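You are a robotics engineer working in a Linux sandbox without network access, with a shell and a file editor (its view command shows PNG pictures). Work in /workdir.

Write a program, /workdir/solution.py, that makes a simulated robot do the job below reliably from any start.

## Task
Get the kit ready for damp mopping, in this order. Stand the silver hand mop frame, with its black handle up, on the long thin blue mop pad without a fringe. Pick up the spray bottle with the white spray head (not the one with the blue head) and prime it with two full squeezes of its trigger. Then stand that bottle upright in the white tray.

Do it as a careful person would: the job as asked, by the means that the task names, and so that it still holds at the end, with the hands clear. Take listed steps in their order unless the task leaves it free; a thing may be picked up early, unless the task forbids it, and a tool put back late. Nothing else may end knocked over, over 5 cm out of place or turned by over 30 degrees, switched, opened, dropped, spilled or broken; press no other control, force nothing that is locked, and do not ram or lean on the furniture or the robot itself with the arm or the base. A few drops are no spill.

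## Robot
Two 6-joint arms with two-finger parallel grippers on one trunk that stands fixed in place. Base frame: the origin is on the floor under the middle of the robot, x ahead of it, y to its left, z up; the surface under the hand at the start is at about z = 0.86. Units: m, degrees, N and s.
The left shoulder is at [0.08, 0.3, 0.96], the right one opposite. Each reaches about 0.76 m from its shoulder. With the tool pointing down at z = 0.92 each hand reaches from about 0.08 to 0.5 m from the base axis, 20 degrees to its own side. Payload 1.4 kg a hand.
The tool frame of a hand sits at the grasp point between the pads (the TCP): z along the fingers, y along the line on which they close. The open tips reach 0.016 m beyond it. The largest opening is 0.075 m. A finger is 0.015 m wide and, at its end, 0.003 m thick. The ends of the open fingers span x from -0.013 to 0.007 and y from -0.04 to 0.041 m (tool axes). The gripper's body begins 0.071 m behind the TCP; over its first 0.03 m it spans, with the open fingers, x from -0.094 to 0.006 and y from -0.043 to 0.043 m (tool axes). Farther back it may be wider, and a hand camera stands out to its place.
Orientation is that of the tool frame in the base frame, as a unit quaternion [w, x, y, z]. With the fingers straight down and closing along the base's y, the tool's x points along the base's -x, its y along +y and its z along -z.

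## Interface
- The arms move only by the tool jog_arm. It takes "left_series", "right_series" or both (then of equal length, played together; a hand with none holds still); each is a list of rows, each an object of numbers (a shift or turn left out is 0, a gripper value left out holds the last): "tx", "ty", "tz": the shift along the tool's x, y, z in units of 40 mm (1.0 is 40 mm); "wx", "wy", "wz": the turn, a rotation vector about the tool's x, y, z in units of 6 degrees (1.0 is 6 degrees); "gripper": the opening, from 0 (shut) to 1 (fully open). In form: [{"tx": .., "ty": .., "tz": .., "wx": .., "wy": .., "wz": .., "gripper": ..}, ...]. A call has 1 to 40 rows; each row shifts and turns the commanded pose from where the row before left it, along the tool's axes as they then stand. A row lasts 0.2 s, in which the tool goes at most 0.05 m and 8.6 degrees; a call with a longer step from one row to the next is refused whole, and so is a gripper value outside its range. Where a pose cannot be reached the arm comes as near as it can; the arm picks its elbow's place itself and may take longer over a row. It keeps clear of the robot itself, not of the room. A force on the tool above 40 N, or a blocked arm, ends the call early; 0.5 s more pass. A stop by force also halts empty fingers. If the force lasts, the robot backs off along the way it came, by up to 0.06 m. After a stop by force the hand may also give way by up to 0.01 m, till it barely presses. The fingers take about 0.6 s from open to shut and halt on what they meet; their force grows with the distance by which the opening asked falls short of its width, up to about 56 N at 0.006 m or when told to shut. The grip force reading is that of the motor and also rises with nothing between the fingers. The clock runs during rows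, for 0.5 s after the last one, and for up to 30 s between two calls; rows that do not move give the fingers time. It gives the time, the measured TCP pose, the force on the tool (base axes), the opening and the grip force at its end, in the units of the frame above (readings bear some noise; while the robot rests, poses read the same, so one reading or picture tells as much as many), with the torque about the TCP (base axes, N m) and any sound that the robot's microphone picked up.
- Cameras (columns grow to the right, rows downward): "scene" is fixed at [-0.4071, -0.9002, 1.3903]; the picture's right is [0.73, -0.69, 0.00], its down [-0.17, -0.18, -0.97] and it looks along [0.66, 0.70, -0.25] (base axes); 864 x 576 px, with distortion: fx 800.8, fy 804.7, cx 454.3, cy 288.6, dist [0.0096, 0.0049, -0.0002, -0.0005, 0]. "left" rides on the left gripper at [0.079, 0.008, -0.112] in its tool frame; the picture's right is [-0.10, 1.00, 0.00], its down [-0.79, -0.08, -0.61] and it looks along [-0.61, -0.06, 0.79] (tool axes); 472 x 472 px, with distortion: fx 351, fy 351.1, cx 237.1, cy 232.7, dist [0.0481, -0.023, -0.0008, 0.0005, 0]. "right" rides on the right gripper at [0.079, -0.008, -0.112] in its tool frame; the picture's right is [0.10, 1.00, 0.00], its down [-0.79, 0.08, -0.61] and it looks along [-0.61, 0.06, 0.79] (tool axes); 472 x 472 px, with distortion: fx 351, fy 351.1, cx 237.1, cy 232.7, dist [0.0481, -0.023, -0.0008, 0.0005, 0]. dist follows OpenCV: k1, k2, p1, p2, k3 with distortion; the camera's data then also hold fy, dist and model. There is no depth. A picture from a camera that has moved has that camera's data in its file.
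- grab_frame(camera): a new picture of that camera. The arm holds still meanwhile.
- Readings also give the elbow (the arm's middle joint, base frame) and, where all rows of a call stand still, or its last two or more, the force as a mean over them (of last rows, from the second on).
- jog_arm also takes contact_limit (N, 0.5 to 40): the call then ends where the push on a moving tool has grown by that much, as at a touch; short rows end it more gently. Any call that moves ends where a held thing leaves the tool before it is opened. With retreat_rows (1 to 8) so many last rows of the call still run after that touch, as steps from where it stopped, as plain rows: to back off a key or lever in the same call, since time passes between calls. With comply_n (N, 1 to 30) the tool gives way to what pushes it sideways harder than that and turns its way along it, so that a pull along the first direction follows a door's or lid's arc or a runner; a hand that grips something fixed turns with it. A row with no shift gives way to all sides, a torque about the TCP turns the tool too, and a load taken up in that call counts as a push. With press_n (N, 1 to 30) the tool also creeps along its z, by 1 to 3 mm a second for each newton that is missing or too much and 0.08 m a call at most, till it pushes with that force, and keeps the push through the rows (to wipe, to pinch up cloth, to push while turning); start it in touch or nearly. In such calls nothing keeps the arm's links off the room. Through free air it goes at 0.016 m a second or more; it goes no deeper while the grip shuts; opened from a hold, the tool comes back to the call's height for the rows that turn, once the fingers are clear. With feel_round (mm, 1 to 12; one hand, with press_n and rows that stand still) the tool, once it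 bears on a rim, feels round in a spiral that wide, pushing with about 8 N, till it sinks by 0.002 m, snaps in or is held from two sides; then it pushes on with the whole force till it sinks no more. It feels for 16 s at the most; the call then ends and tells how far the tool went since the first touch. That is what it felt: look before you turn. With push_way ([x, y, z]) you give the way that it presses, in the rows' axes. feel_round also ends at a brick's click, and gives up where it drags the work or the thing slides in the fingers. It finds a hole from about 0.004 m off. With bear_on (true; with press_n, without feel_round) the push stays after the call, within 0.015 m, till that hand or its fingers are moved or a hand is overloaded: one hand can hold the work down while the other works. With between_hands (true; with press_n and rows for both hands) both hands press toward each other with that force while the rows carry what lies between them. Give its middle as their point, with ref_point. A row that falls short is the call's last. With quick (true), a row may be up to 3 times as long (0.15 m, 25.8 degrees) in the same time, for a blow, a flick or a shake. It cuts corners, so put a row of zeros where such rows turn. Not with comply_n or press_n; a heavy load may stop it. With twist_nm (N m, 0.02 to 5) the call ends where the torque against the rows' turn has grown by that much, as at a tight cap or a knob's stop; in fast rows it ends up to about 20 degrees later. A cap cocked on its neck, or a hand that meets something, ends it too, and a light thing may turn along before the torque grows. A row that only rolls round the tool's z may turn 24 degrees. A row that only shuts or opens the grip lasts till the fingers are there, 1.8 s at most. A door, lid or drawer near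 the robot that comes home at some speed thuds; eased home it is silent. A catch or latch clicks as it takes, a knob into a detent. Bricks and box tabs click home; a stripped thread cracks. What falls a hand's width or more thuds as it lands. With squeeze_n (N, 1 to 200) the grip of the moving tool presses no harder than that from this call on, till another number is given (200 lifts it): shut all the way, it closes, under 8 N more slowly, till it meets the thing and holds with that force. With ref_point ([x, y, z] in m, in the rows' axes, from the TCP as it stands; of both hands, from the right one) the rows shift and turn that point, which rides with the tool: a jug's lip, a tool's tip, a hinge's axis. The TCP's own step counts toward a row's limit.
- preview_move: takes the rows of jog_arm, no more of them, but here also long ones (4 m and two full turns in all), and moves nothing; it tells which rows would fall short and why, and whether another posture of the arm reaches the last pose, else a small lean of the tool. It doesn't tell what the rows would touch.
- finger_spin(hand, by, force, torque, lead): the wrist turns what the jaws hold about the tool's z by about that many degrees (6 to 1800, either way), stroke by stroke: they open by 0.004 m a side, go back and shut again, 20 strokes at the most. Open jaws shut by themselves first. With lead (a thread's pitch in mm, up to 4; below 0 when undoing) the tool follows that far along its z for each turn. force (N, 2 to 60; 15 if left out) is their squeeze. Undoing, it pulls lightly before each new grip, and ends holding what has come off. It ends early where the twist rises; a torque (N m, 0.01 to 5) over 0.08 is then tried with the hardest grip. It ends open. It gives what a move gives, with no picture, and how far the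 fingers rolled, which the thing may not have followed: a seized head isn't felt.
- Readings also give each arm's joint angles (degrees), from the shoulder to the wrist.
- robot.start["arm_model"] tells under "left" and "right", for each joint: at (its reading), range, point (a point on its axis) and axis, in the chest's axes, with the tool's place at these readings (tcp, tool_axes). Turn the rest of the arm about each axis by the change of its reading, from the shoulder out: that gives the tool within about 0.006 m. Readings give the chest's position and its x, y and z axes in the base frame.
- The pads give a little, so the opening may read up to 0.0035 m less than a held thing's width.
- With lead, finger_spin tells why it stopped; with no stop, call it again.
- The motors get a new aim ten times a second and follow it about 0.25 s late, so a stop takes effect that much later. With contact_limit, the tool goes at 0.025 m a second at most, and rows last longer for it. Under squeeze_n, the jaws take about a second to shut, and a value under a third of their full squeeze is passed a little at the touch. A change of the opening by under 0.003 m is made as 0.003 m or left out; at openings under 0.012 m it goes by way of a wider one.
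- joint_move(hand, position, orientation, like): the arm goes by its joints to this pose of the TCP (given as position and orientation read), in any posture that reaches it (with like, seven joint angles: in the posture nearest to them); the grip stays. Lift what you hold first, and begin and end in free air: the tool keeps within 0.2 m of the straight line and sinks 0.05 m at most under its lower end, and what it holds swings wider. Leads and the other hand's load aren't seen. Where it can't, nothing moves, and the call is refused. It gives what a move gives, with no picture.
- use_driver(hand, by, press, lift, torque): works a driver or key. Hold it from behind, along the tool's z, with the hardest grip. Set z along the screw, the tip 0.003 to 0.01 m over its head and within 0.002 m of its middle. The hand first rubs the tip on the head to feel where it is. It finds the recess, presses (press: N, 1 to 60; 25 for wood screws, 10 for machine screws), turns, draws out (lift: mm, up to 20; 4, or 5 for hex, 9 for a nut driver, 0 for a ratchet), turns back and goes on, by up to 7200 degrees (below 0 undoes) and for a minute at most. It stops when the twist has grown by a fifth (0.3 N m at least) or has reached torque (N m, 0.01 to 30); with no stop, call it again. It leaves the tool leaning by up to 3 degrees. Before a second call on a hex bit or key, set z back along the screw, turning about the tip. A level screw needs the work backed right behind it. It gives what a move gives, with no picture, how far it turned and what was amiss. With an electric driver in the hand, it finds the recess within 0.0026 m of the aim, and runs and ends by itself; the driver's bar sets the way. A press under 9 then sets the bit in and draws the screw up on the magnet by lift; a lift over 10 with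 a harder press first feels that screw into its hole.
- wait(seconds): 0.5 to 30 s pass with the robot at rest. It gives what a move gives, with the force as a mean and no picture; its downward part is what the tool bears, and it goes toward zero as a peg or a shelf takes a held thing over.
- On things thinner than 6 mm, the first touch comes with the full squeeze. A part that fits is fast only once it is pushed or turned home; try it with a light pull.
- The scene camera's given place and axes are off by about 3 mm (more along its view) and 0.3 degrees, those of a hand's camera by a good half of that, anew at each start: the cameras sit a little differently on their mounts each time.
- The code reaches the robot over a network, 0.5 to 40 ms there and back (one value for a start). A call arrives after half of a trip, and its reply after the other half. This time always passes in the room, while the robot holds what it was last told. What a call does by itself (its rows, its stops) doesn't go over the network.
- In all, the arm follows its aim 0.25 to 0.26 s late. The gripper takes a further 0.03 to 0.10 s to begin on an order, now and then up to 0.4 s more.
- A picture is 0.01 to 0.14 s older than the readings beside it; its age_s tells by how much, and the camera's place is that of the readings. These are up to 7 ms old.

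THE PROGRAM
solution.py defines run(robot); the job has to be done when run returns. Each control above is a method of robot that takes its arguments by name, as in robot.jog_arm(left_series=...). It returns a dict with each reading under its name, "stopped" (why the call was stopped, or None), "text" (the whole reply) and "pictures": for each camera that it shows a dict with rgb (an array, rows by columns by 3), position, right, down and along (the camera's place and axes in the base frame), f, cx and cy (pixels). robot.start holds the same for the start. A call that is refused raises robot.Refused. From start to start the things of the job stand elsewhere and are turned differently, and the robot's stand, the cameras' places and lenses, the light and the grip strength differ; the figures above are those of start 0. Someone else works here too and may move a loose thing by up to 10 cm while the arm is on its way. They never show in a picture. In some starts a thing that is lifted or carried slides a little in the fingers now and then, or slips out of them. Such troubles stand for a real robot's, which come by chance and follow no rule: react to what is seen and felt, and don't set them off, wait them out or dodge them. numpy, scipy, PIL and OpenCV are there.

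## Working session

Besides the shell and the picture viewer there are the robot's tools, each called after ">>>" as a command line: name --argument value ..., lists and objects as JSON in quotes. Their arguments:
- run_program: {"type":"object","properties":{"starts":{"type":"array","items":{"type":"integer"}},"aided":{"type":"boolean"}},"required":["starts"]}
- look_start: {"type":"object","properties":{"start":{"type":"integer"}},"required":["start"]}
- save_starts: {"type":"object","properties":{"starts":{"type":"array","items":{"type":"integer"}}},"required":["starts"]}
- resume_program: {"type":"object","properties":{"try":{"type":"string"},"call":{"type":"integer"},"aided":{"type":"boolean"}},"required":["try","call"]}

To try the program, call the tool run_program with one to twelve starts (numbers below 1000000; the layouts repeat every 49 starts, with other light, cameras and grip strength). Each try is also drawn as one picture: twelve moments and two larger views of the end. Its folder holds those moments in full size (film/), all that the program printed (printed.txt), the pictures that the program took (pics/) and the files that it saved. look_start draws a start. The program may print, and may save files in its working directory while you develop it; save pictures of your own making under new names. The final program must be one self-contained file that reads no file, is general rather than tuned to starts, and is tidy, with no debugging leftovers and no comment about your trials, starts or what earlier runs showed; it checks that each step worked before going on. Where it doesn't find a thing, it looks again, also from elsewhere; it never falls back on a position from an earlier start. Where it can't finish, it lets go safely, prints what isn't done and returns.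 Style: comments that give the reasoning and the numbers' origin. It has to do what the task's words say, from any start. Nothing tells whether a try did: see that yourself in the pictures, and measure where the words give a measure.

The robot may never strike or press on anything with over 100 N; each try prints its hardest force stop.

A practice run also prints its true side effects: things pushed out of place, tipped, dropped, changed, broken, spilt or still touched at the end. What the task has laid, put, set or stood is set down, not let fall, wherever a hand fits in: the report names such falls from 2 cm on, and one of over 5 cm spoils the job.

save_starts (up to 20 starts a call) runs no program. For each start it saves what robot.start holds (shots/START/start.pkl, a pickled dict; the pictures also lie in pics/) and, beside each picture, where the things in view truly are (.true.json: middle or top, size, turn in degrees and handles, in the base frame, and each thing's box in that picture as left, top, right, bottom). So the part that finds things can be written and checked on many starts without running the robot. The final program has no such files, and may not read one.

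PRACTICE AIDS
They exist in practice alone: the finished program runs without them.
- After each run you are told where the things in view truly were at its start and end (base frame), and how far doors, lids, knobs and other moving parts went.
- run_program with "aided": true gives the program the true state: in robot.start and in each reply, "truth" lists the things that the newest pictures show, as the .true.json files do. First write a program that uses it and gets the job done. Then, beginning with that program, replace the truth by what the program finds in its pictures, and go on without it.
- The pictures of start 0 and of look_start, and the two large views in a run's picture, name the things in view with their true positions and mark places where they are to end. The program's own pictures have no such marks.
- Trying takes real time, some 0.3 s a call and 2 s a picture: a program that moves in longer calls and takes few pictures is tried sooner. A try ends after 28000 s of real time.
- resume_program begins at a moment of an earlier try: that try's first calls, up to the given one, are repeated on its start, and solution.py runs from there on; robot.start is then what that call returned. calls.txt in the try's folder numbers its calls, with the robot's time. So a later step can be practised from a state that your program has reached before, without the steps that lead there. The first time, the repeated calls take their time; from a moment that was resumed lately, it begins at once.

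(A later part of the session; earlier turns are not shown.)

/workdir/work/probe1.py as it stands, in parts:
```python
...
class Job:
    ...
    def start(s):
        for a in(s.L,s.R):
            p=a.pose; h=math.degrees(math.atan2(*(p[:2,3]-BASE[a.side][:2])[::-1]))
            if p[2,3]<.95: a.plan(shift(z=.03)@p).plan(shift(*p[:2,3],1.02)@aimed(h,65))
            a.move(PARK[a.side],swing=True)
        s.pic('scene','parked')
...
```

>>> run_program --starts '[32,33,44,45,46,47,48,26]' --aided true

```text
start 32: the program ran to its end; ended at 688 s after 473 calls; force stops 0; side effects: none; picture: runs/025_start32/film.png
truly, at the start (base frame, m): hand mop frame middle [0.447, -0.329, 0.902], turned -87.0 degrees; damp mop pad middle [0.6, -0.36, 0.865], its own corners [[0.539, -0.161, 0.865], [0.526, -0.554, 0.865], [0.661, -0.559, 0.865], [0.674, -0.166, 0.865]], 100% lying open; disinfectant spray bottle middle [0.55, -0.04, 0.975], turned -90.0 degrees; trigger middle [0.55, -0.003, 1.094], turned to -0.0 degrees (shut 0.0, open 20.0); soaking tray middle [0.521, 0.257, 0.895], turned 0.0 degrees; glove drawer middle [0.54, -0.607, 0.719], slid to 0.0 (shut 0.0, open 0.4); pad drawer middle [0.54, 0.507, 0.719], slid to 0.0 (shut 0.0, open 0.4); high absorbency mop pad middle [0.75, 0.22, 0.871], its own corners [[0.673, 0.417, 0.871], [0.687, 0.018, 0.871], [0.827, 0.023, 0.871], [0.813, 0.422, 0.871]], 100% lying open; brush drawer middle [0.54, -0.05, 0.719], slid to 0.0 (shut 0.0, open 0.4)
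truly, at the end (base frame, m): hand mop frame middle [0.615, -0.354, 0.912], turned -91.0 degrees; damp mop pad middle [0.596, -0.367, 0.865], its own corners [[0.534, -0.168, 0.865], [0.524, -0.562, 0.865], [0.659, -0.566, 0.865], [0.669, -0.172, 0.865]], 100% lying open; disinfectant spray bottle middle [0.472, 0.012, 0.975], turned -178.0 degrees; trigger middle [0.509, 0.013, 1.094], turned to -0.0 degrees (shut 0.0, open 20.0); soaking tray middle [0.521, 0.257, 0.895], turned 0.0 degrees; spray head middle [0.483, 0.012, 1.011], turned -178.0 degrees; pad drawer middle [0.54, 0.507, 0.719], slid to 0.0 (shut 0.0, open 0.4)
truly, parts that move: trigger turns from 0 (shut) to 20 (open) degrees: -0 at the start, -0 to -0 on the way, -0 at the end; glove drawer slides from 0 (shut) to 400 (open) mm: 0 at the start, 0 to 0 on the way, 0 at the end; pad drawer slides from 0 (shut) to 400 (open) mm: 0 at the start, 0 to 0 on the way, 0 at the end; brush drawer slides from 0 (shut) to 400 (open) mm: 0 at the start, 0 to 0 on the way, 0 at the end; trigger turns from 0 (shut) to 20 (open) degrees: -0 at the start, -0 to -0 on the way, -0 at the end; trigger turns from 0 (shut) to 20 (open) degrees: -0 at the start, -0 to -0 on the way, -0 at the end
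Looking again, since stopped in row 13 (left hand): the arm was blocked; the commanded pose is now the measured one
While clearing the left hand: stopped in row 12 (left hand): the arm was blocked; the commanded pose is now the measured one
Looking again, since the left hand does not get into line with the bottle
Looking again, since the left hand does not get into line with the bottle
Looking again, since the left hand does not get into line with the bottle
Looking again, since the left hand does not get into line with the bottle
Looking again, since the left hand does not get into line with the bottle
Looking again, since the bottle has moved, or the hand pushes it
Looking again, since the bottle has moved, or the hand pushes it
Looking again, since the bottle has moved, or the hand pushes it
Looking again, since the bottle has moved, or the hand pushes it
Looking again, since the bottle has moved, or the hand pushes it
Looking again, since the left hand does not get into line with the bottle
Not done: the bottle does not stand in the tray; it has had 0 of 2 squeezes.

start 33: the program ran to its end; ended at 240 s after 127 calls; force stops 0; side effects: none; picture: runs/025_start33/film.png
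truly, at the start (base frame, m): hand mop frame middle [0.418, -0.442, 0.902], turned -89.0 degrees; damp mop pad middle [0.6, -0.36, 0.865], its own corners [[0.539, -0.161, 0.865], [0.526, -0.554, 0.865], [0.661, -0.559, 0.865], [0.674, -0.166, 0.865]], 100% lying open; disinfectant spray bottle middle [0.55, -0.04, 0.975], turned -90.0 degrees; trigger middle [0.55, -0.003, 1.094], turned to -0.0 degrees (shut 0.0, open 20.0); soaking tray middle [0.434, 0.227, 0.895], turned 178.0 degrees; pad drawer middle [0.54, 0.507, 0.719], slid to 0.0 (shut 0.0, open 0.4); glove drawer middle [0.54, -0.607, 0.719], slid to 0.0 (shut 0.0, open 0.4); high absorbency mop pad middle [0.75, 0.22, 0.871], its own corners [[0.673, 0.417, 0.871], [0.687, 0.018, 0.871], [0.827, 0.023, 0.871], [0.813, 0.422, 0.871]], 100% lying open; brush drawer middle [0.54, -0.05, 0.719], slid to 0.0 (shut 0.0, open 0.4); spray head middle [0.55, -0.029, 1.011], turned -90.0 degrees
truly, at the end (base frame, m): hand mop frame middle [0.601, -0.345, 0.912], turned -94.0 degrees; damp mop pad middle [0.595, -0.358, 0.865], its own corners [[0.534, -0.159, 0.865], [0.521, -0.553, 0.865], [0.656, -0.557, 0.865], [0.669, -0.163, 0.865]], 100% lying open; disinfectant spray bottle middle [0.448, 0.232, 0.979], turned 151.0 degrees; trigger middle [0.48, 0.214, 1.098], turned to -0.0 degrees (shut 0.0, open 20.0); soaking tray middle [0.434, 0.227, 0.895], turned 178.0 degrees; spray head middle [0.457, 0.227, 1.015], turned 151.0 degrees
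truly, parts that move: trigger turns from 0 (shut) to 20 (open) degrees: -0 at the start, -0 to 20 on the way, -0 at the end; pad drawer slides from 0 (shut) to 400 (open) mm: 0 at the start, 0 to 0 on the way, 0 at the end; glove drawer slides from 0 (shut) to 400 (open) mm: 0 at the start, 0 to 0 on the way, 0 at the end; brush drawer slides from 0 (shut) to 400 (open) mm: 0 at the start, 0 to 0 on the way, 0 at the end; trigger turns from 0 (shut) to 20 (open) degrees: -0 at the start, -0 to -0 on the way, -0 at the end; trigger turns from 0 (shut) to 20 (open) degrees: -0 at the start, -0 to -0 on the way, -0 at the end
Done: the frame stands on the pad, and the primed bottle in the tray.

start 44: the program ran to its end; ended at 189 s after 103 calls; force stops 0; side effects: none; picture: runs/025_start44/film.png
truly, at the start (base frame, m): hand mop frame middle [0.441, -0.284, 0.902], turned 83.0 degrees; damp mop pad middle [0.65, -0.31, 0.865], its own corners [[0.589, -0.111, 0.865], [0.576, -0.504, 0.865], [0.711, -0.509, 0.865], [0.724, -0.116, 0.865]], 100% lying open; disinfectant spray bottle middle [0.6, 0.01, 0.975], turned -90.0 degrees; trigger middle [0.6, 0.047, 1.094], turned to -0.0 degrees (shut 0.0, open 20.0); soaking tray middle [0.552, 0.312, 0.895], turned 177.0 degrees; glove drawer middle [0.59, -0.557, 0.719], slid to 0.0 (shut 0.0, open 0.4); pad drawer middle [0.59, 0.557, 0.719], slid to 0.0 (shut 0.0, open 0.4); brush drawer middle [0.59, 0.0, 0.719], slid to 0.0 (shut 0.0, open 0.4)
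truly, at the end (base frame, m): hand mop frame middle [0.648, -0.303, 0.912], turned 88.0 degrees; damp mop pad middle [0.649, -0.311, 0.865], its own corners [[0.589, -0.112, 0.865], [0.575, -0.506, 0.865], [0.71, -0.51, 0.865], [0.724, -0.117, 0.865]], 100% lying open; disinfectant spray bottle middle [0.54, 0.289, 0.979], turned 164.0 degrees; trigger middle [0.576, 0.279, 1.098], turned to -0.0 degrees (shut 0.0, open 20.0); soaking tray middle [0.552, 0.312, 0.895], turned 177.0 degrees; spray head middle [0.551, 0.286, 1.015], turned 164.0 degrees
truly, parts that move: trigger turns from 0 (shut) to 20 (open) degrees: -0 at the start, -0 to 20 on the way, -0 at the end; glove drawer slides from 0 (shut) to 400 (open) mm: 0 at the start, 0 to 0 on the way, 0 at the end; pad drawer slides from 0 (shut) to 400 (open) mm: 0 at the start, 0 to 0 on the way, 0 at the end; brush drawer slides from 0 (shut) to 400 (open) mm: 0 at the start, 0 to 0 on the way, 0 at the end
Done: the frame stands on the pad, and the primed bottle in the tray.

start 45: the program ran to its end; ended at 229 s after 122 calls; force stops 0; side effects: none; picture: runs/025_start45/film.png
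truly, at the start (base frame, m): hand mop frame middle [0.501, -0.271, 0.902], turned 84.0 degrees; damp mop pad middle [0.65, -0.21, 0.865], its own corners [[0.589, -0.011, 0.865], [0.576, -0.404, 0.865], [0.711, -0.409, 0.865], [0.724, -0.016, 0.865]], 100% lying open; disinfectant spray bottle middle [0.6, 0.11, 0.975], turned -90.0 degrees; trigger middle [0.6, 0.147, 1.094], turned to -0.0 degrees (shut 0.0, open 20.0); soaking tray middle [0.551, 0.425, 0.895], turned 13.0 degrees; glove drawer middle [0.59, -0.457, 0.719], slid to 0.0 (shut 0.0, open 0.4); brush drawer middle [0.59, 0.1, 0.719], slid to 0.0 (shut 0.0, open 0.4); spray head middle [0.6, 0.121, 1.011], turned -90.0 degrees
truly, at the end (base frame, m): hand mop frame middle [0.651, -0.211, 0.912], turned 87.0 degrees; damp mop pad middle [0.651, -0.213, 0.865], its own corners [[0.592, -0.013, 0.865], [0.575, -0.407, 0.865], [0.71, -0.413, 0.865], [0.727, -0.019, 0.865]], 100% lying open; disinfectant spray bottle middle [0.522, 0.415, 0.979], turned -151.0 degrees; trigger middle [0.555, 0.433, 1.098], turned to -0.0 degrees (shut 0.0, open 20.0); soaking tray middle [0.551, 0.425, 0.895], turned 13.0 degrees; spray head middle [0.532, 0.42, 1.015], turned -151.0 degrees
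truly, parts that move: trigger turns from 0 (shut) to 20 (open) degrees: -0 at the start, -0 to 20 on the way, -0 at the end; glove drawer slides from 0 (shut) to 400 (open) mm: 0 at the start, 0 to 0 on the way, 0 at the end; brush drawer slides from 0 (shut) to 400 (open) mm: 0 at the start, 0 to 0 on the way, 0 at the end; trigger turns from 0 (shut) to 20 (open) degrees: -0 at the start, -0 to -0 on the way, -0 at the end; trigger turns from 0 (shut) to 20 (open) degrees: -0 at the start, -0 to -0 on the way, -0 at the end
Done: the frame stands on the pad, and the primed bottle in the tray.

start 46: the program ran to its end; ended at 238 s after 146 calls; force stops 0; side effects: none; picture: runs/025_start46/film.png
truly, at the start (base frame, m): hand mop frame middle [0.477, -0.278, 0.902], turned -97.0 degrees; damp mop pad middle [0.65, -0.31, 0.865], its own corners [[0.589, -0.111, 0.865], [0.576, -0.504, 0.865], [0.711, -0.509, 0.865], [0.724, -0.116, 0.865]], 100% lying open; disinfectant spray bottle middle [0.6, 0.01, 0.975], turned -90.0 degrees; trigger middle [0.6, 0.047, 1.094], turned to -0.0 degrees (shut 0.0, open 20.0); soaking tray middle [0.544, 0.363, 0.895], turned 180.0 degrees; glove drawer middle [0.59, -0.557, 0.719], slid to 0.0 (shut 0.0, open 0.4); pad drawer middle [0.59, 0.557, 0.719], slid to 0.0 (shut 0.0, open 0.4); brush drawer middle [0.59, 0.0, 0.719], slid to 0.0 (shut 0.0, open 0.4)
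truly, at the end (base frame, m): hand mop frame middle [0.661, -0.304, 0.912], turned -91.0 degrees; damp mop pad middle [0.65, -0.313, 0.865], its own corners [[0.589, -0.113, 0.865], [0.575, -0.507, 0.865], [0.71, -0.512, 0.865], [0.724, -0.118, 0.865]], 100% lying open; disinfectant spray bottle middle [0.532, 0.35, 0.979], turned -180.0 degrees; trigger middle [0.569, 0.35, 1.098], turned to -0.0 degrees (shut 0.0, open 20.0); soaking tray middle [0.544, 0.363, 0.895], turned 179.0 degrees; spray head middle [0.543, 0.35, 1.015], turned -180.0 degrees
truly, parts that move: trigger turns from 0 (shut) to 20 (open) degrees: -0 at the start, -0 to 20 on the way, -0 at the end; glove drawer slides from 0 (shut) to 400 (open) mm: 0 at the start, 0 to 0 on the way, 0 at the end; pad drawer slides from 0 (shut) to 400 (open) mm: 0 at the start, 0 to 0 on the way, 0 at the end; brush drawer slides from 0 (shut) to 400 (open) mm: 0 at the start, 0 to 0 on the way, 0 at the end
Done: the frame stands on the pad, and the primed bottle in the tray.

start 47: the program ran to its end; ended at 235 s after 134 calls; force stops 0; side effects: none; picture: runs/025_start47/film.png
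truly, at the start (base frame, m): hand mop frame middle [0.441, -0.227, 0.902], turned 92.0 degrees; damp mop pad middle [0.6, -0.21, 0.865], its own corners [[0.539, -0.011, 0.865], [0.526, -0.404, 0.865], [0.661, -0.409, 0.865], [0.674, -0.016, 0.865]], 100% lying open; disinfectant spray bottle middle [0.55, 0.11, 0.975], turned -90.0 degrees; trigger middle [0.55, 0.147, 1.094], turned to -0.0 degrees (shut 0.0, open 20.0); soaking tray middle [0.5, 0.436, 0.895], turned 10.0 degrees; glove drawer middle [0.54, -0.457, 0.719], slid to 0.0 (shut 0.0, open 0.4); brush drawer middle [0.54, 0.1, 0.719], slid to 0.0 (shut 0.0, open 0.4); spray head middle [0.55, 0.121, 1.011], turned -90.0 degrees; high absorbency mop pad middle [0.75, 0.37, 0.871], its own corners [[0.673, 0.567, 0.871], [0.687, 0.168, 0.871], [0.827, 0.173, 0.871], [0.813, 0.572, 0.871]], 100% lying open
truly, at the end (base frame, m): hand mop frame middle [0.599, -0.216, 0.912], turned 91.0 degrees; damp mop pad middle [0.598, -0.212, 0.865], its own corners [[0.537, -0.013, 0.865], [0.524, -0.406, 0.865], [0.659, -0.411, 0.865], [0.672, -0.017, 0.865]], 100% lying open; disinfectant spray bottle middle [0.5, 0.408, 0.979], turned 178.0 degrees; trigger middle [0.537, 0.406, 1.098], turned to -0.0 degrees (shut 0.0, open 20.0); soaking tray middle [0.5, 0.436, 0.895], turned 10.0 degrees; spray head middle [0.511, 0.407, 1.015], turned 178.0 degrees
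truly, parts that move: trigger turns from 0 (shut) to 20 (open) degrees: -0 at the start, -0 to 20 on the way, -0 at the end; glove drawer slides from 0 (shut) to 400 (open) mm: 0 at the start, 0 to 0 on the way, 0 at the end; brush drawer slides from 0 (shut) to 400 (open) mm: 0 at the start, 0 to 0 on the way, 0 at the end
Looking again, since stopped in row 8 (right hand): the held thing left the tool; the commanded pose is now the measured one
Done: the frame stands on the pad, and the primed bottle in the tray.

start 48: the program ran to its end; ended at 190 s after 102 calls; force stops 0; side effects: none; picture: runs/025_start48/film.png
truly, at the start (base frame, m): hand mop frame middle [0.453, -0.189, 0.902], turned 95.0 degrees; damp mop pad middle [0.6, -0.21, 0.865], its own corners [[0.539, -0.011, 0.865], [0.526, -0.404, 0.865], [0.661, -0.409, 0.865], [0.674, -0.016, 0.865]], 100% lying open; disinfectant spray bottle middle [0.55, 0.11, 0.975], turned -90.0 degrees; trigger middle [0.55, 0.147, 1.094], turned to -0.0 degrees (shut 0.0, open 20.0); soaking tray middle [0.444, 0.476, 0.895], turned -10.0 degrees; brush drawer middle [0.54, 0.1, 0.719], slid to 0.0 (shut 0.0, open 0.4); glove drawer middle [0.54, -0.457, 0.719], slid to 0.0 (shut 0.0, open 0.4); spray head middle [0.55, 0.121, 1.011], turned -90.0 degrees; high absorbency mop pad middle [0.75, 0.37, 0.871], its own corners [[0.673, 0.567, 0.871], [0.687, 0.168, 0.871], [0.827, 0.173, 0.871], [0.813, 0.572, 0.871]], 100% lying open
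truly, at the end (base frame, m): hand mop frame middle [0.601, -0.218, 0.912], turned 90.0 degrees; damp mop pad middle [0.6, -0.211, 0.865], its own corners [[0.539, -0.012, 0.865], [0.526, -0.405, 0.865], [0.661, -0.41, 0.865], [0.674, -0.016, 0.865]], 100% lying open; disinfectant spray bottle middle [0.44, 0.479, 0.979], turned -179.0 degrees; trigger middle [0.477, 0.48, 1.098], turned to -0.0 degrees (shut 0.0, open 20.0); soaking tray middle [0.444, 0.476, 0.895], turned -10.0 degrees; spray head middle [0.451, 0.48, 1.015], turned -179.0 degrees
truly, parts that move: trigger turns from 0 (shut) to 20 (open) degrees: -0 at the start, -0 to 20 on the way, -0 at the end; brush drawer slides from 0 (shut) to 400 (open) mm: 0 at the start, 0 to 0 on the way, 0 at the end; glove drawer slides from 0 (shut) to 400 (open) mm: 0 at the start, 0 to 0 on the way, 0 at the end
Done: the frame stands on the pad, and the primed bottle in the tray.

start 26: the program ran to its end; ended at 184 s after 92 calls; force stops 0; side effects: none; picture: runs/025_start26/film.png
truly, at the start (base frame, m): hand mop frame middle [0.422, -0.301, 0.902], turned -92.0 degrees; damp mop pad middle [0.6, -0.26, 0.865], its own corners [[0.539, -0.061, 0.865], [0.526, -0.454, 0.865], [0.661, -0.459, 0.865], [0.674, -0.066, 0.865]], 100% lying open; disinfectant spray bottle middle [0.55, 0.06, 0.975], turned -90.0 degrees; trigger middle [0.55, 0.097, 1.094], turned to -0.0 degrees (shut 0.0, open 20.0); soaking tray middle [0.486, 0.394, 0.895], turned 163.0 degrees; glove drawer middle [0.54, -0.507, 0.719], slid to 0.0 (shut 0.0, open 0.4); brush drawer middle [0.54, 0.05, 0.719], slid to 0.0 (shut 0.0, open 0.4); high absorbency mop pad middle [0.75, 0.32, 0.871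], its own corners [[0.673, 0.517, 0.871], [0.687, 0.118, 0.871], [0.827, 0.123, 0.871], [0.813, 0.522, 0.871]], 100% lying open; spray head middle [0.55, 0.071, 1.011], turned -90.0 degrees; pad drawer middle [0.54, 0.607, 0.719], slid to 0.0 (shut 0.0, open 0.4); sponge middle [0.76, -0.55, 0.876]
truly, at the end (base frame, m): hand mop frame middle [0.603, -0.264, 0.912], turned -94.0 degrees; damp mop pad middle [0.6, -0.26, 0.865], its own corners [[0.539, -0.061, 0.865], [0.526, -0.454, 0.865], [0.661, -0.459, 0.865], [0.674, -0.065, 0.865]], 100% lying open; disinfectant spray bottle middle [0.489, 0.393, 0.979], turned 165.0 degrees; trigger middle [0.525, 0.383, 1.098], turned to -0.0 degrees (shut 0.0, open 20.0); soaking tray middle [0.486, 0.394, 0.895], turned 163.0 degrees; spray head middle [0.5, 0.39, 1.015], turned 165.0 degrees
truly, parts that move: trigger turns from 0 (shut) to 20 (open) degrees: -0 at the start, -0 to 20 on the way, -0 at the end; glove drawer slides from 0 (shut) to 400 (open) mm: 0 at the start, 0 to 0 on the way, 0 at the end; brush drawer slides from 0 (shut) to 400 (open) mm: 0 at the start, 0 to 0 on the way, 0 at the end; pad drawer slides from 0 (shut) to 400 (open) mm: 0 at the start, 0 to 0 on the way, 0 at the end; trigger turns from 0 (shut) to 20 (open) degrees: -0 at the start, -0 to -0 on the way, -0 at the end; trigger turns from 0 (shut) to 20 (open) degrees: -0 at the start, -0 to -0 on the way, -0 at the end
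Done: the frame stands on the pad, and the primed bottle in the tray.
```

```bash
cd /workdir; grep -n "serve_bottle" runs/025_start32/dev.txt | head -3; awk '/^serve_bottle/{c++} c>=1' runs/025_start32/dev.txt | head -110 | cut -c1-170
```

```text
84:serve_bottle call 77 t 142.2
118:  X serve_bottle Trouble('stopped in row 13 (left hand): the arm was blocked; the commanded pose is now the measured one')
124:serve_bottle call 135 t 240.9
serve_bottle call 77 t 142.2
    see 27 s tray 0.38 [0.547 0.269 0.859] hd 89 lean 0
    see 28 l tray 0.59 [-19.3  11.6  20.9] hd 89 lean 7
    see 29 s bottle 0.54 [-1.3 -0.5  7.3] hd 89 lean 0
    see 29 s bottle 0.54 [0.2 0.2 7.2] hd 89 lean 0
pick_up_bottle call 82 t 149.0
turn_bottle call 82 t 149.0
    see 30 r bottle 0.58 [10.  14.8  0.9] hd 91 lean 2
    see 31 r bottle 0.58 [ 0.  -0.2 -0.5] hd 91 lean 2
   steer r 86 miss [-5.1 -0.7  1. ] 0.5 trim [0. 0. 0.] lead 5 gap 0.06
    see 32 r bottle 0.59 [-0.7 -0.7  0.7] hd 91 lean 2
   steer r 89 miss [-0.9 -1.5  0.9] 0.2 trim [ 4.  2. -3.] lead 7 gap 0.06
    see 33 r bottle 0.53 [-0.5 -3.5 -1.8] hd 91 lean 3
   steer r 91 miss [ 0.1 -0.2  0.6] 0.2 trim [ 4.  2. -3.] lead 6 gap 0.06
    shut r 0.0316 60.0
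   take r 92 miss [ 0.2 -0.2  0.5] 0.4 trim [ 4.  2. -3.] lead 5 gap 0.0316
   put_down r 96 miss [ 3.4 -0.2 -3.7] 1.1 trim [0. 0. 0.] lead 5 gap 0.0636
      TRUE bottle [ 0.487 -0.004  0.86 ] hd -4 lean 0
    see 34 r bottle 0.57 [4.1 5.2 2.3] hd -2 lean 4
   rest r 98 miss [ 0.3 -1.8 -1.1] 0.4 trim [0. 0. 0.] lead 2 gap 0.0636
    see 35 l bottle 0.51 [-23.3  -2.6  28.6] hd -3 lean 5
    see 36 l bottle 0.52 [ 2.2 -0.8 -2.2] hd -1 lean 4
   steer l 102 miss [-1.2  2.5  1.9] 0.3 trim [0. 0. 0.] lead 3 gap 0.06
    see 37 l bottle 0.51 [-6.   1.9 -2.2] hd -3 lean 4
    see 38 l bottle 0.52 [ 2.7 -1.3  1.2] hd -4 lean 4
   steer l 109 miss [ 0.1  0.3 -2. ] 0.8 trim [-2.  1.  6.] lead 8 gap 0.06
    see 39 l bottle 0.50 [ 2.6  0.6 -4. ] hd 0 lean 4
    see 40 l bottle 0.49 [-4.6 -0.3 -0.2] hd -2 lean 4
   steer l 119 miss [ 0.5 -0.3 -0.1] 0.7 trim [0. 1. 3.] lead 3 gap 0.06
    shut l 0.0232 60.0
   take l 120 miss [ 0.6 -0.7  0.1] 0.6 trim [0. 1. 3.] lead 3 gap 0.0232
prime call 120 t 208.9
    ! 121 stopped in row 13 (left hand): the arm was blocked; the commanded pose is now the measured one []
  X prime Trouble('stopped in row 13 (left hand): the arm was blocked; the commanded pose is now the measured one')
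  X serve_bottle Trouble('stopped in row 13 (left hand): the arm was blocked; the commanded pose is now the measured one')
clear_hands call 121 t 212.9
   withdraw r 124 miss [ 0.4 -2.  -0.4] 0.3 trim [0. 0. 0.] lead 2 gap 0.0748
    ! 126 stopped in row 12 (left hand): the arm was blocked; the commanded pose is now the measured one []
   put_down l 132 miss [11.  -7.1 43.3] 11.4 trim [0. 0. 0.] lead 45 gap 0.0632
   withdraw l 135 miss [ 17.5 -27.4 -38.1] 11.3 trim [0. 0. 0.] lead 50 gap 0.0752
serve_bottle call 135 t 240.9
      TRUE bottle [ 0.5   -0.014  0.86 ] hd -3 lean 0
    see 41 s tray 0.45 [27.6  3.6  2.7] hd 89 lean 0
    see 42 s bottle 0.47 [22.1 24.9  0.7] hd -6 lean 0
    see 42 s bottle 0.48 [ 3.7  2.7 -0.1] hd -6 lean 0
pick_up_bottle call 137 t 240.9
    see 43 l bottle 0.56 [-29.6 -20.7  27.1] hd 0 lean 5
    see 44 l bottle 0.53 [-10.8   3.2  -2.7] hd 1 lean 5
    see 45 l bottle 0.51 [-0.8  0.5 -0.2] hd 1 lean 5
    see 46 l bottle 0.52 [0.5 0.1 0.4] hd 1 lean 5
    see 47 l bottle 0.51 [-3.8 -0.  -1.4] hd -0 lean 5
    see 48 l bottle 0.52 [-0.7  0.1  0.8] hd 1 lean 6
  X steer Trouble('the left hand does not get into line with the bottle')
  X take Trouble('the left hand does not get into line with the bottle')
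  X pick_up_bottle Trouble('the left hand does not get into line with the bottle')
  X serve_bottle Trouble('the left hand does not get into line with the bottle')
clear_hands call 164 t 267.9
   withdraw l 168 miss [ 18.4 -26.  -37.6] 11.3 trim [0. 0. 0.] lead 49 gap 0.0752
   withdraw r 171 miss [ 0.4 -2.  -0.5] 0.3 trim [0. 0. 0.] lead 2 gap 0.0748
serve_bottle call 171 t 282.5
    see 49 s tray 0.45 [ 7.8  6.1 -0.5] hd 88 lean 0
    see 50 s bottle 0.50 [-3.3 -5.9  8.1] hd -4 lean 0
    see 50 s bottle 0.49 [-0.6 -0.2  8.2] hd -3 lean 0
pick_up_bottle call 173 t 282.5
    see 51 l bottle 0.56 [ 1.7  8.7 27.2] hd -0 lean 4
    see 52 l bottle 0.51 [-7.6  1.  -3.1] hd 1 lean 4
    see 53 l bottle 0.54 [1.4 1.1 0.2] hd 0 lean 4
    see 54 l bottle 0.52 [ 1.8  0.8 -0.3] hd 1 lean 5
    see 55 l bottle 0.53 [-1.1 -0.1 -0.6] hd 1 lean 5
    see 56 l bottle 0.55 [-1.6 -0.8  0.2] hd 1 lean 4
  X steer Trouble('the left hand does not get into line with the bottle')
  X take Trouble('the left hand does not get into line with the bottle')
  X pick_up_bottle Trouble('the left hand does not get into line with the bottle')
  X serve_bottle Trouble('the left hand does not get into line with the bottle')
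clear_hands call 200 t 309.1
   withdraw l 204 miss [ 18.6 -27.4 -37.7] 11.2 trim [0. 0. 0.] lead 50 gap 0.0752
   withdraw r 207 miss [ 0.4 -2.  -0.5] 0.3 trim [0. 0. 0.] lead 2 gap 0.0748
serve_bottle call 207 t 324.0
    see 57 s tray 0.41 [ -4.7 -21.2   1.8] hd 89 lean 0
    see 58 s bottle 0.50 [ 0.8 -7.8  8. ] hd -4 lean 0
    see 58 s bottle 0.50 [5.7 4.4 6.6] hd -3 lean 0
pick_up_bottle call 209 t 324.0
    see 59 l bottle 0.52 [-9.6  5.1 26.9] hd -1 lean 7
    see 60 l bottle 0.54 [-4.9  1.8 -2.5] hd 1 lean 6
    see 61 l bottle 0.53 [ 0.4  0.4 -1.1] hd 1 lean 6
    see 62 l bottle 0.51 [3.5 1.6 0.4] hd 1 lean 6
    see 63 l bottle 0.52 [-2.5 -0.4 -0.5] hd 1 lean 6
    see 64 l bottle 0.53 [-5.6 -2.1 -1.5] hd 0 lean 5
  X steer Trouble('the left hand does not get into line with the bottle')
  X take Trouble('the left hand does not get into line with the bottle')
  X pick_up_bottle Trouble('the left hand does not get into line with the bottle')
  X serve_bottle Trouble('the left hand does not get into line with the bottle')
clear_hands call 236 t 350.7
   withdraw l 240 miss [ 19.7 -27.8 -38.4] 11.1 trim [0. 0. 0.] lead 51 gap 0.0752
   withdraw r 243 miss [ 0.3 -2.  -0.5] 0.3 trim [0. 0. 0.] lead 2 gap 0.0748
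serve_bottle call 243 t 365.6
    see 65 s tray 0.43 [ 1.7 15.9  1.1] hd 88 lean 0
    see 66 s bottle 0.50 [ 9.4 -4.6  6.8] hd -3 lean 0
    see 66 s bottle 0.50 [0.4 0.3 6.7] hd -2 lean 0
pick_up_bottle call 245 t 365.6
    see 67 l bottle 0.53 [-4.3  5.1 26.6] hd -0 lean 4
    see 68 l bottle 0.50 [-12.5   0.7  -3.3] hd -1 lean 4
    see 69 l bottle 0.51 [4.1 0.9 1.6] hd -1 lean 5
   steer l 257 miss [-0.3 -0.  15.7] 10.6 trim [-19.  14. -20.] lead 43 gap 0.06
    see 70 l bottle 0.45 [-4.1 -0.2 -4.5] hd 0 lean 4
    see 71 l bottle 0.51 [-0.6 -2.   1.3] hd -0 lean 5
    see 72 l bottle 0.53 [2.1 1.5 0.9] hd 0 lean 6
    see 73 l bottle 0.52 [-1.4  0.7 -1.6] hd 1 lean 6
    see 74 l bottle 0.52 [3.4 0.4 2.1] hd -0 lean 6
  X steer Trouble('the left hand does not get into line with the bottle')
```

View /workdir/runs/025_start32/film.png

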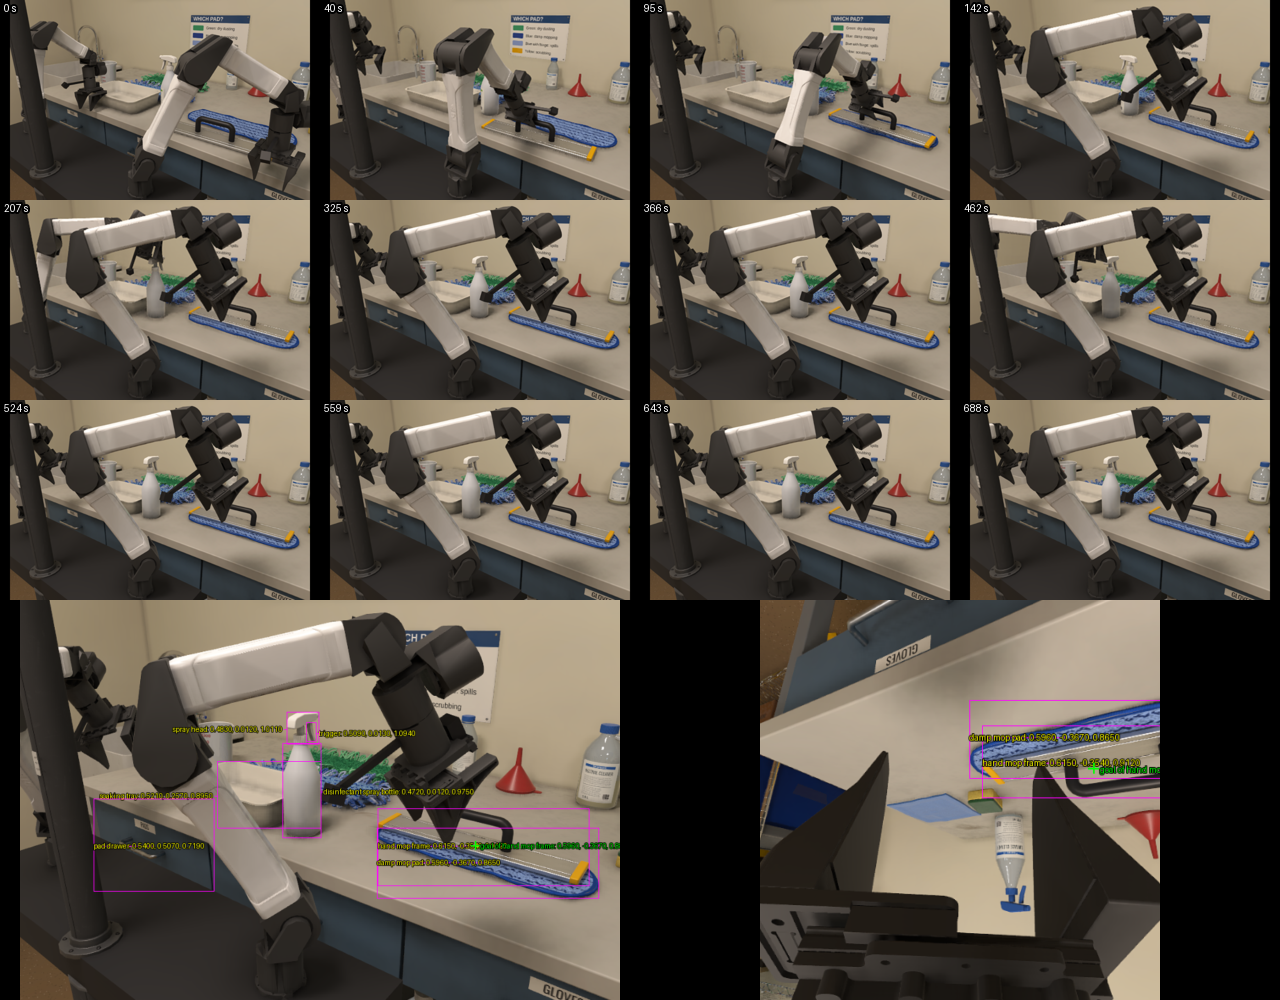

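```bash
cd /workdir; sed -n 118,128p runs/025_start32/calls.txt | cut -c1-260; cat > solution.py <<'E'
import sys; sys.path.insert(0,'/workdir/work')
import core,numpy as np
from core import *
np.set_printoptions(precision=3,suppress=True,linewidth=170)
def run(robot):
    print(robot.start['text'])
    print([k for k in robot.start])
    r=robot.preview_move(left_series=[{'tx':0.1}]); print(r)
    r=robot.wait(seconds=.5); print(r['text'])
E
```

```text
118 206.6 s jog_arm
119 206.6 s grab_frame
120 208.9 s jog_arm
121 212.9 s jog_arm
122 213.9 s wait
123 215.6 s jog_arm
124 216.3 s jog_arm
125 217.3 s wait
126 220.8 s jog_arm
127 221.8 s wait
128 223.7 s jog_arm
```

>>> resume_program --try "025_start32" --call 121

```text
start 32: the program ran to its end; ended at 214 s after 2 calls; force stops 0; side effects: spray disinfectant/cap is still touched; picture: runs/026_start32/film.png
truly, at the start (base frame, m): hand mop frame middle [0.447, -0.329, 0.902], turned -87.0 degrees; damp mop pad middle [0.6, -0.36, 0.865], its own corners [[0.539, -0.161, 0.865], [0.526, -0.554, 0.865], [0.661, -0.559, 0.865], [0.674, -0.166, 0.865]], 100% lying open; disinfectant spray bottle middle [0.55, -0.04, 0.975], turned -90.0 degrees; trigger middle [0.55, -0.003, 1.094], turned to -0.0 degrees (shut 0.0, open 20.0); soaking tray middle [0.521, 0.257, 0.895], turned 0.0 degrees; glove drawer middle [0.54, -0.607, 0.719], slid to 0.0 (shut 0.0, open 0.4); pad drawer middle [0.54, 0.507, 0.719], slid to 0.0 (shut 0.0, open 0.4); high absorbency mop pad middle [0.75, 0.22, 0.871], its own corners [[0.673, 0.417, 0.871], [0.687, 0.018, 0.871], [0.827, 0.023, 0.871], [0.813, 0.422, 0.871]], 100% lying open; brush drawer middle [0.54, -0.05, 0.719], slid to 0.0 (shut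 0.0, open 0.4)
truly, at the end (base frame, m): hand mop frame middle [0.615, -0.354, 0.912], turned -91.0 degrees; damp mop pad middle [0.596, -0.367, 0.865], its own corners [[0.534, -0.168, 0.865], [0.524, -0.562, 0.865], [0.659, -0.566, 0.865], [0.669, -0.172, 0.865]], 100% lying open; disinfectant spray bottle middle [0.418, 0.009, 0.98], turned 162.0 degrees; trigger middle [0.468, -0.015, 1.092], turned to -0.0 degrees (shut 0.0, open 20.0); soaking tray middle [0.521, 0.257, 0.895], turned 0.0 degrees; spray head middle [0.433, 0.002, 1.014], turned 162.0 degrees; brush drawer middle [0.54, -0.05, 0.719], slid to 0.0 (shut 0.0, open 0.4)
truly, parts that move: trigger turns from 0 (shut) to 20 (open) degrees: -0 at the start, -0 to -0 on the way, -0 at the end; glove drawer slides from 0 (shut) to 400 (open) mm: 0 at the start, 0 to 0 on the way, 0 at the end; pad drawer slides from 0 (shut) to 400 (open) mm: 0 at the start, 0 to 0 on the way, 0 at the end; brush drawer slides from 0 (shut) to 400 (open) mm: 0 at the start, 0 to 0 on the way, 0 at the end; trigger turns from 0 (shut) to 20 (open) degrees: -0 at the start, -0 to -0 on the way, -0 at the end; trigger turns from 0 (shut) to 20 (open) degrees: -0 at the start, -0 to -0 on the way, -0 at the end
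t: 212.9
left_position: [0.4329, -0.0155, 1.1486]
left_orientation: [0.508, 0.139, 0.85, -0.032]
left_wrist_force: [-0.1, -0.2, -5.3]
left_ft_torque: [-0.07, -0.21, 0.08]
left_finger_gap: 0.0232
left_grip_force: 60.0
left_joint angles: [49.4, 15.3, 0.0, 66.4, 42.6, 121.4, 13.9]
left_elbow: [0.118, 0.2319, 1.2151]
right_position: [0.2206, -0.4219, 1.0697]
right_orientation: [0.248, 0.251, 0.933, -0.068]
right_wrist_force: [0.3, 0.4, 0.5]
right_ft_torque: [0.01, -0.01, 0.02]
right_finger_gap: 0.0636
right_grip_force: 0.0
right_joint angles: [-39.1, -28.7, 0.0, 107.0, 72.2, 85.7, -7.9]
right_elbow: [-0.023, -0.2331, 1.192]
left joints allow a turn about the tool's z of: [130.0, -100.0]
chest position: [0.0, 0.0001, 0.96]
chest axes: [[1.0, 0.0, -0.0001], [0.0, 1.0, 0.0], [0.0001, 0.0, 1.0]]
stops so far: 1
stopped in row 13 (left hand): the arm was blocked; the commanded pose is now the measured one
['stopped', 'text', 't', 'left_position', 'left_orientation', 'left_wrist_force', 'left_ft_torque', 'left_finger_gap', 'left_grip_force', 'left_joint angles', 'left_elbow', 'right_position', 'right_orientation', 'right_wrist_force', 'right_ft_torque', 'right_finger_gap', 'right_grip_force', 'right_joint angles', 'right_elbow', "left joints allow a turn about the tool's z of", 'chest position', 'chest axes', 'stops so far', 'stopped in row 13 (left hand)', 'pictures', 'arm_model']
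{'stopped': None, 'text': 'every row is in reach', 'every row is in reach': '', 'pictures': {}}
t: 213.9
left_position: [0.4329, -0.0155, 1.1485]
left_orientation: [0.507, 0.139, 0.85, -0.032]
left_wrist_force: [-0.1, -1.2, -4.7]
left_mean force: [0.03, -0.61, -4.37]
left_ft_torque: [-0.04, -0.19, 0.05]
left_finger_gap: 0.0232
left_grip_force: 60.2
left_joint angles: [49.4, 15.3, 0.0, 66.5, 42.6, 121.4, 13.9]
left_elbow: [0.118, 0.2319, 1.2151]
right_position: [0.2206, -0.4219, 1.0697]
right_orientation: [0.248, 0.251, 0.933, -0.068]
right_wrist_force: [0.2, 0.2, 0.1]
right_mean force: [0.46, 0.03, 0.19]
right_ft_torque: [0.0, -0.02, -0.03]
right_finger_gap: 0.0636
right_grip_force: 0.0
right_joint angles: [-39.1, -28.7, 0.0, 107.0, 72.2, 85.7, -7.9]
right_elbow: [-0.023, -0.2331, 1.192]
chest position: [0.0, 0.0001, 0.96]
chest axes: [[1.0, 0.0, -0.0001], [0.0, 1.0, 0.0], [0.0001, 0.0, 1.0]]
stops so far: 1
```

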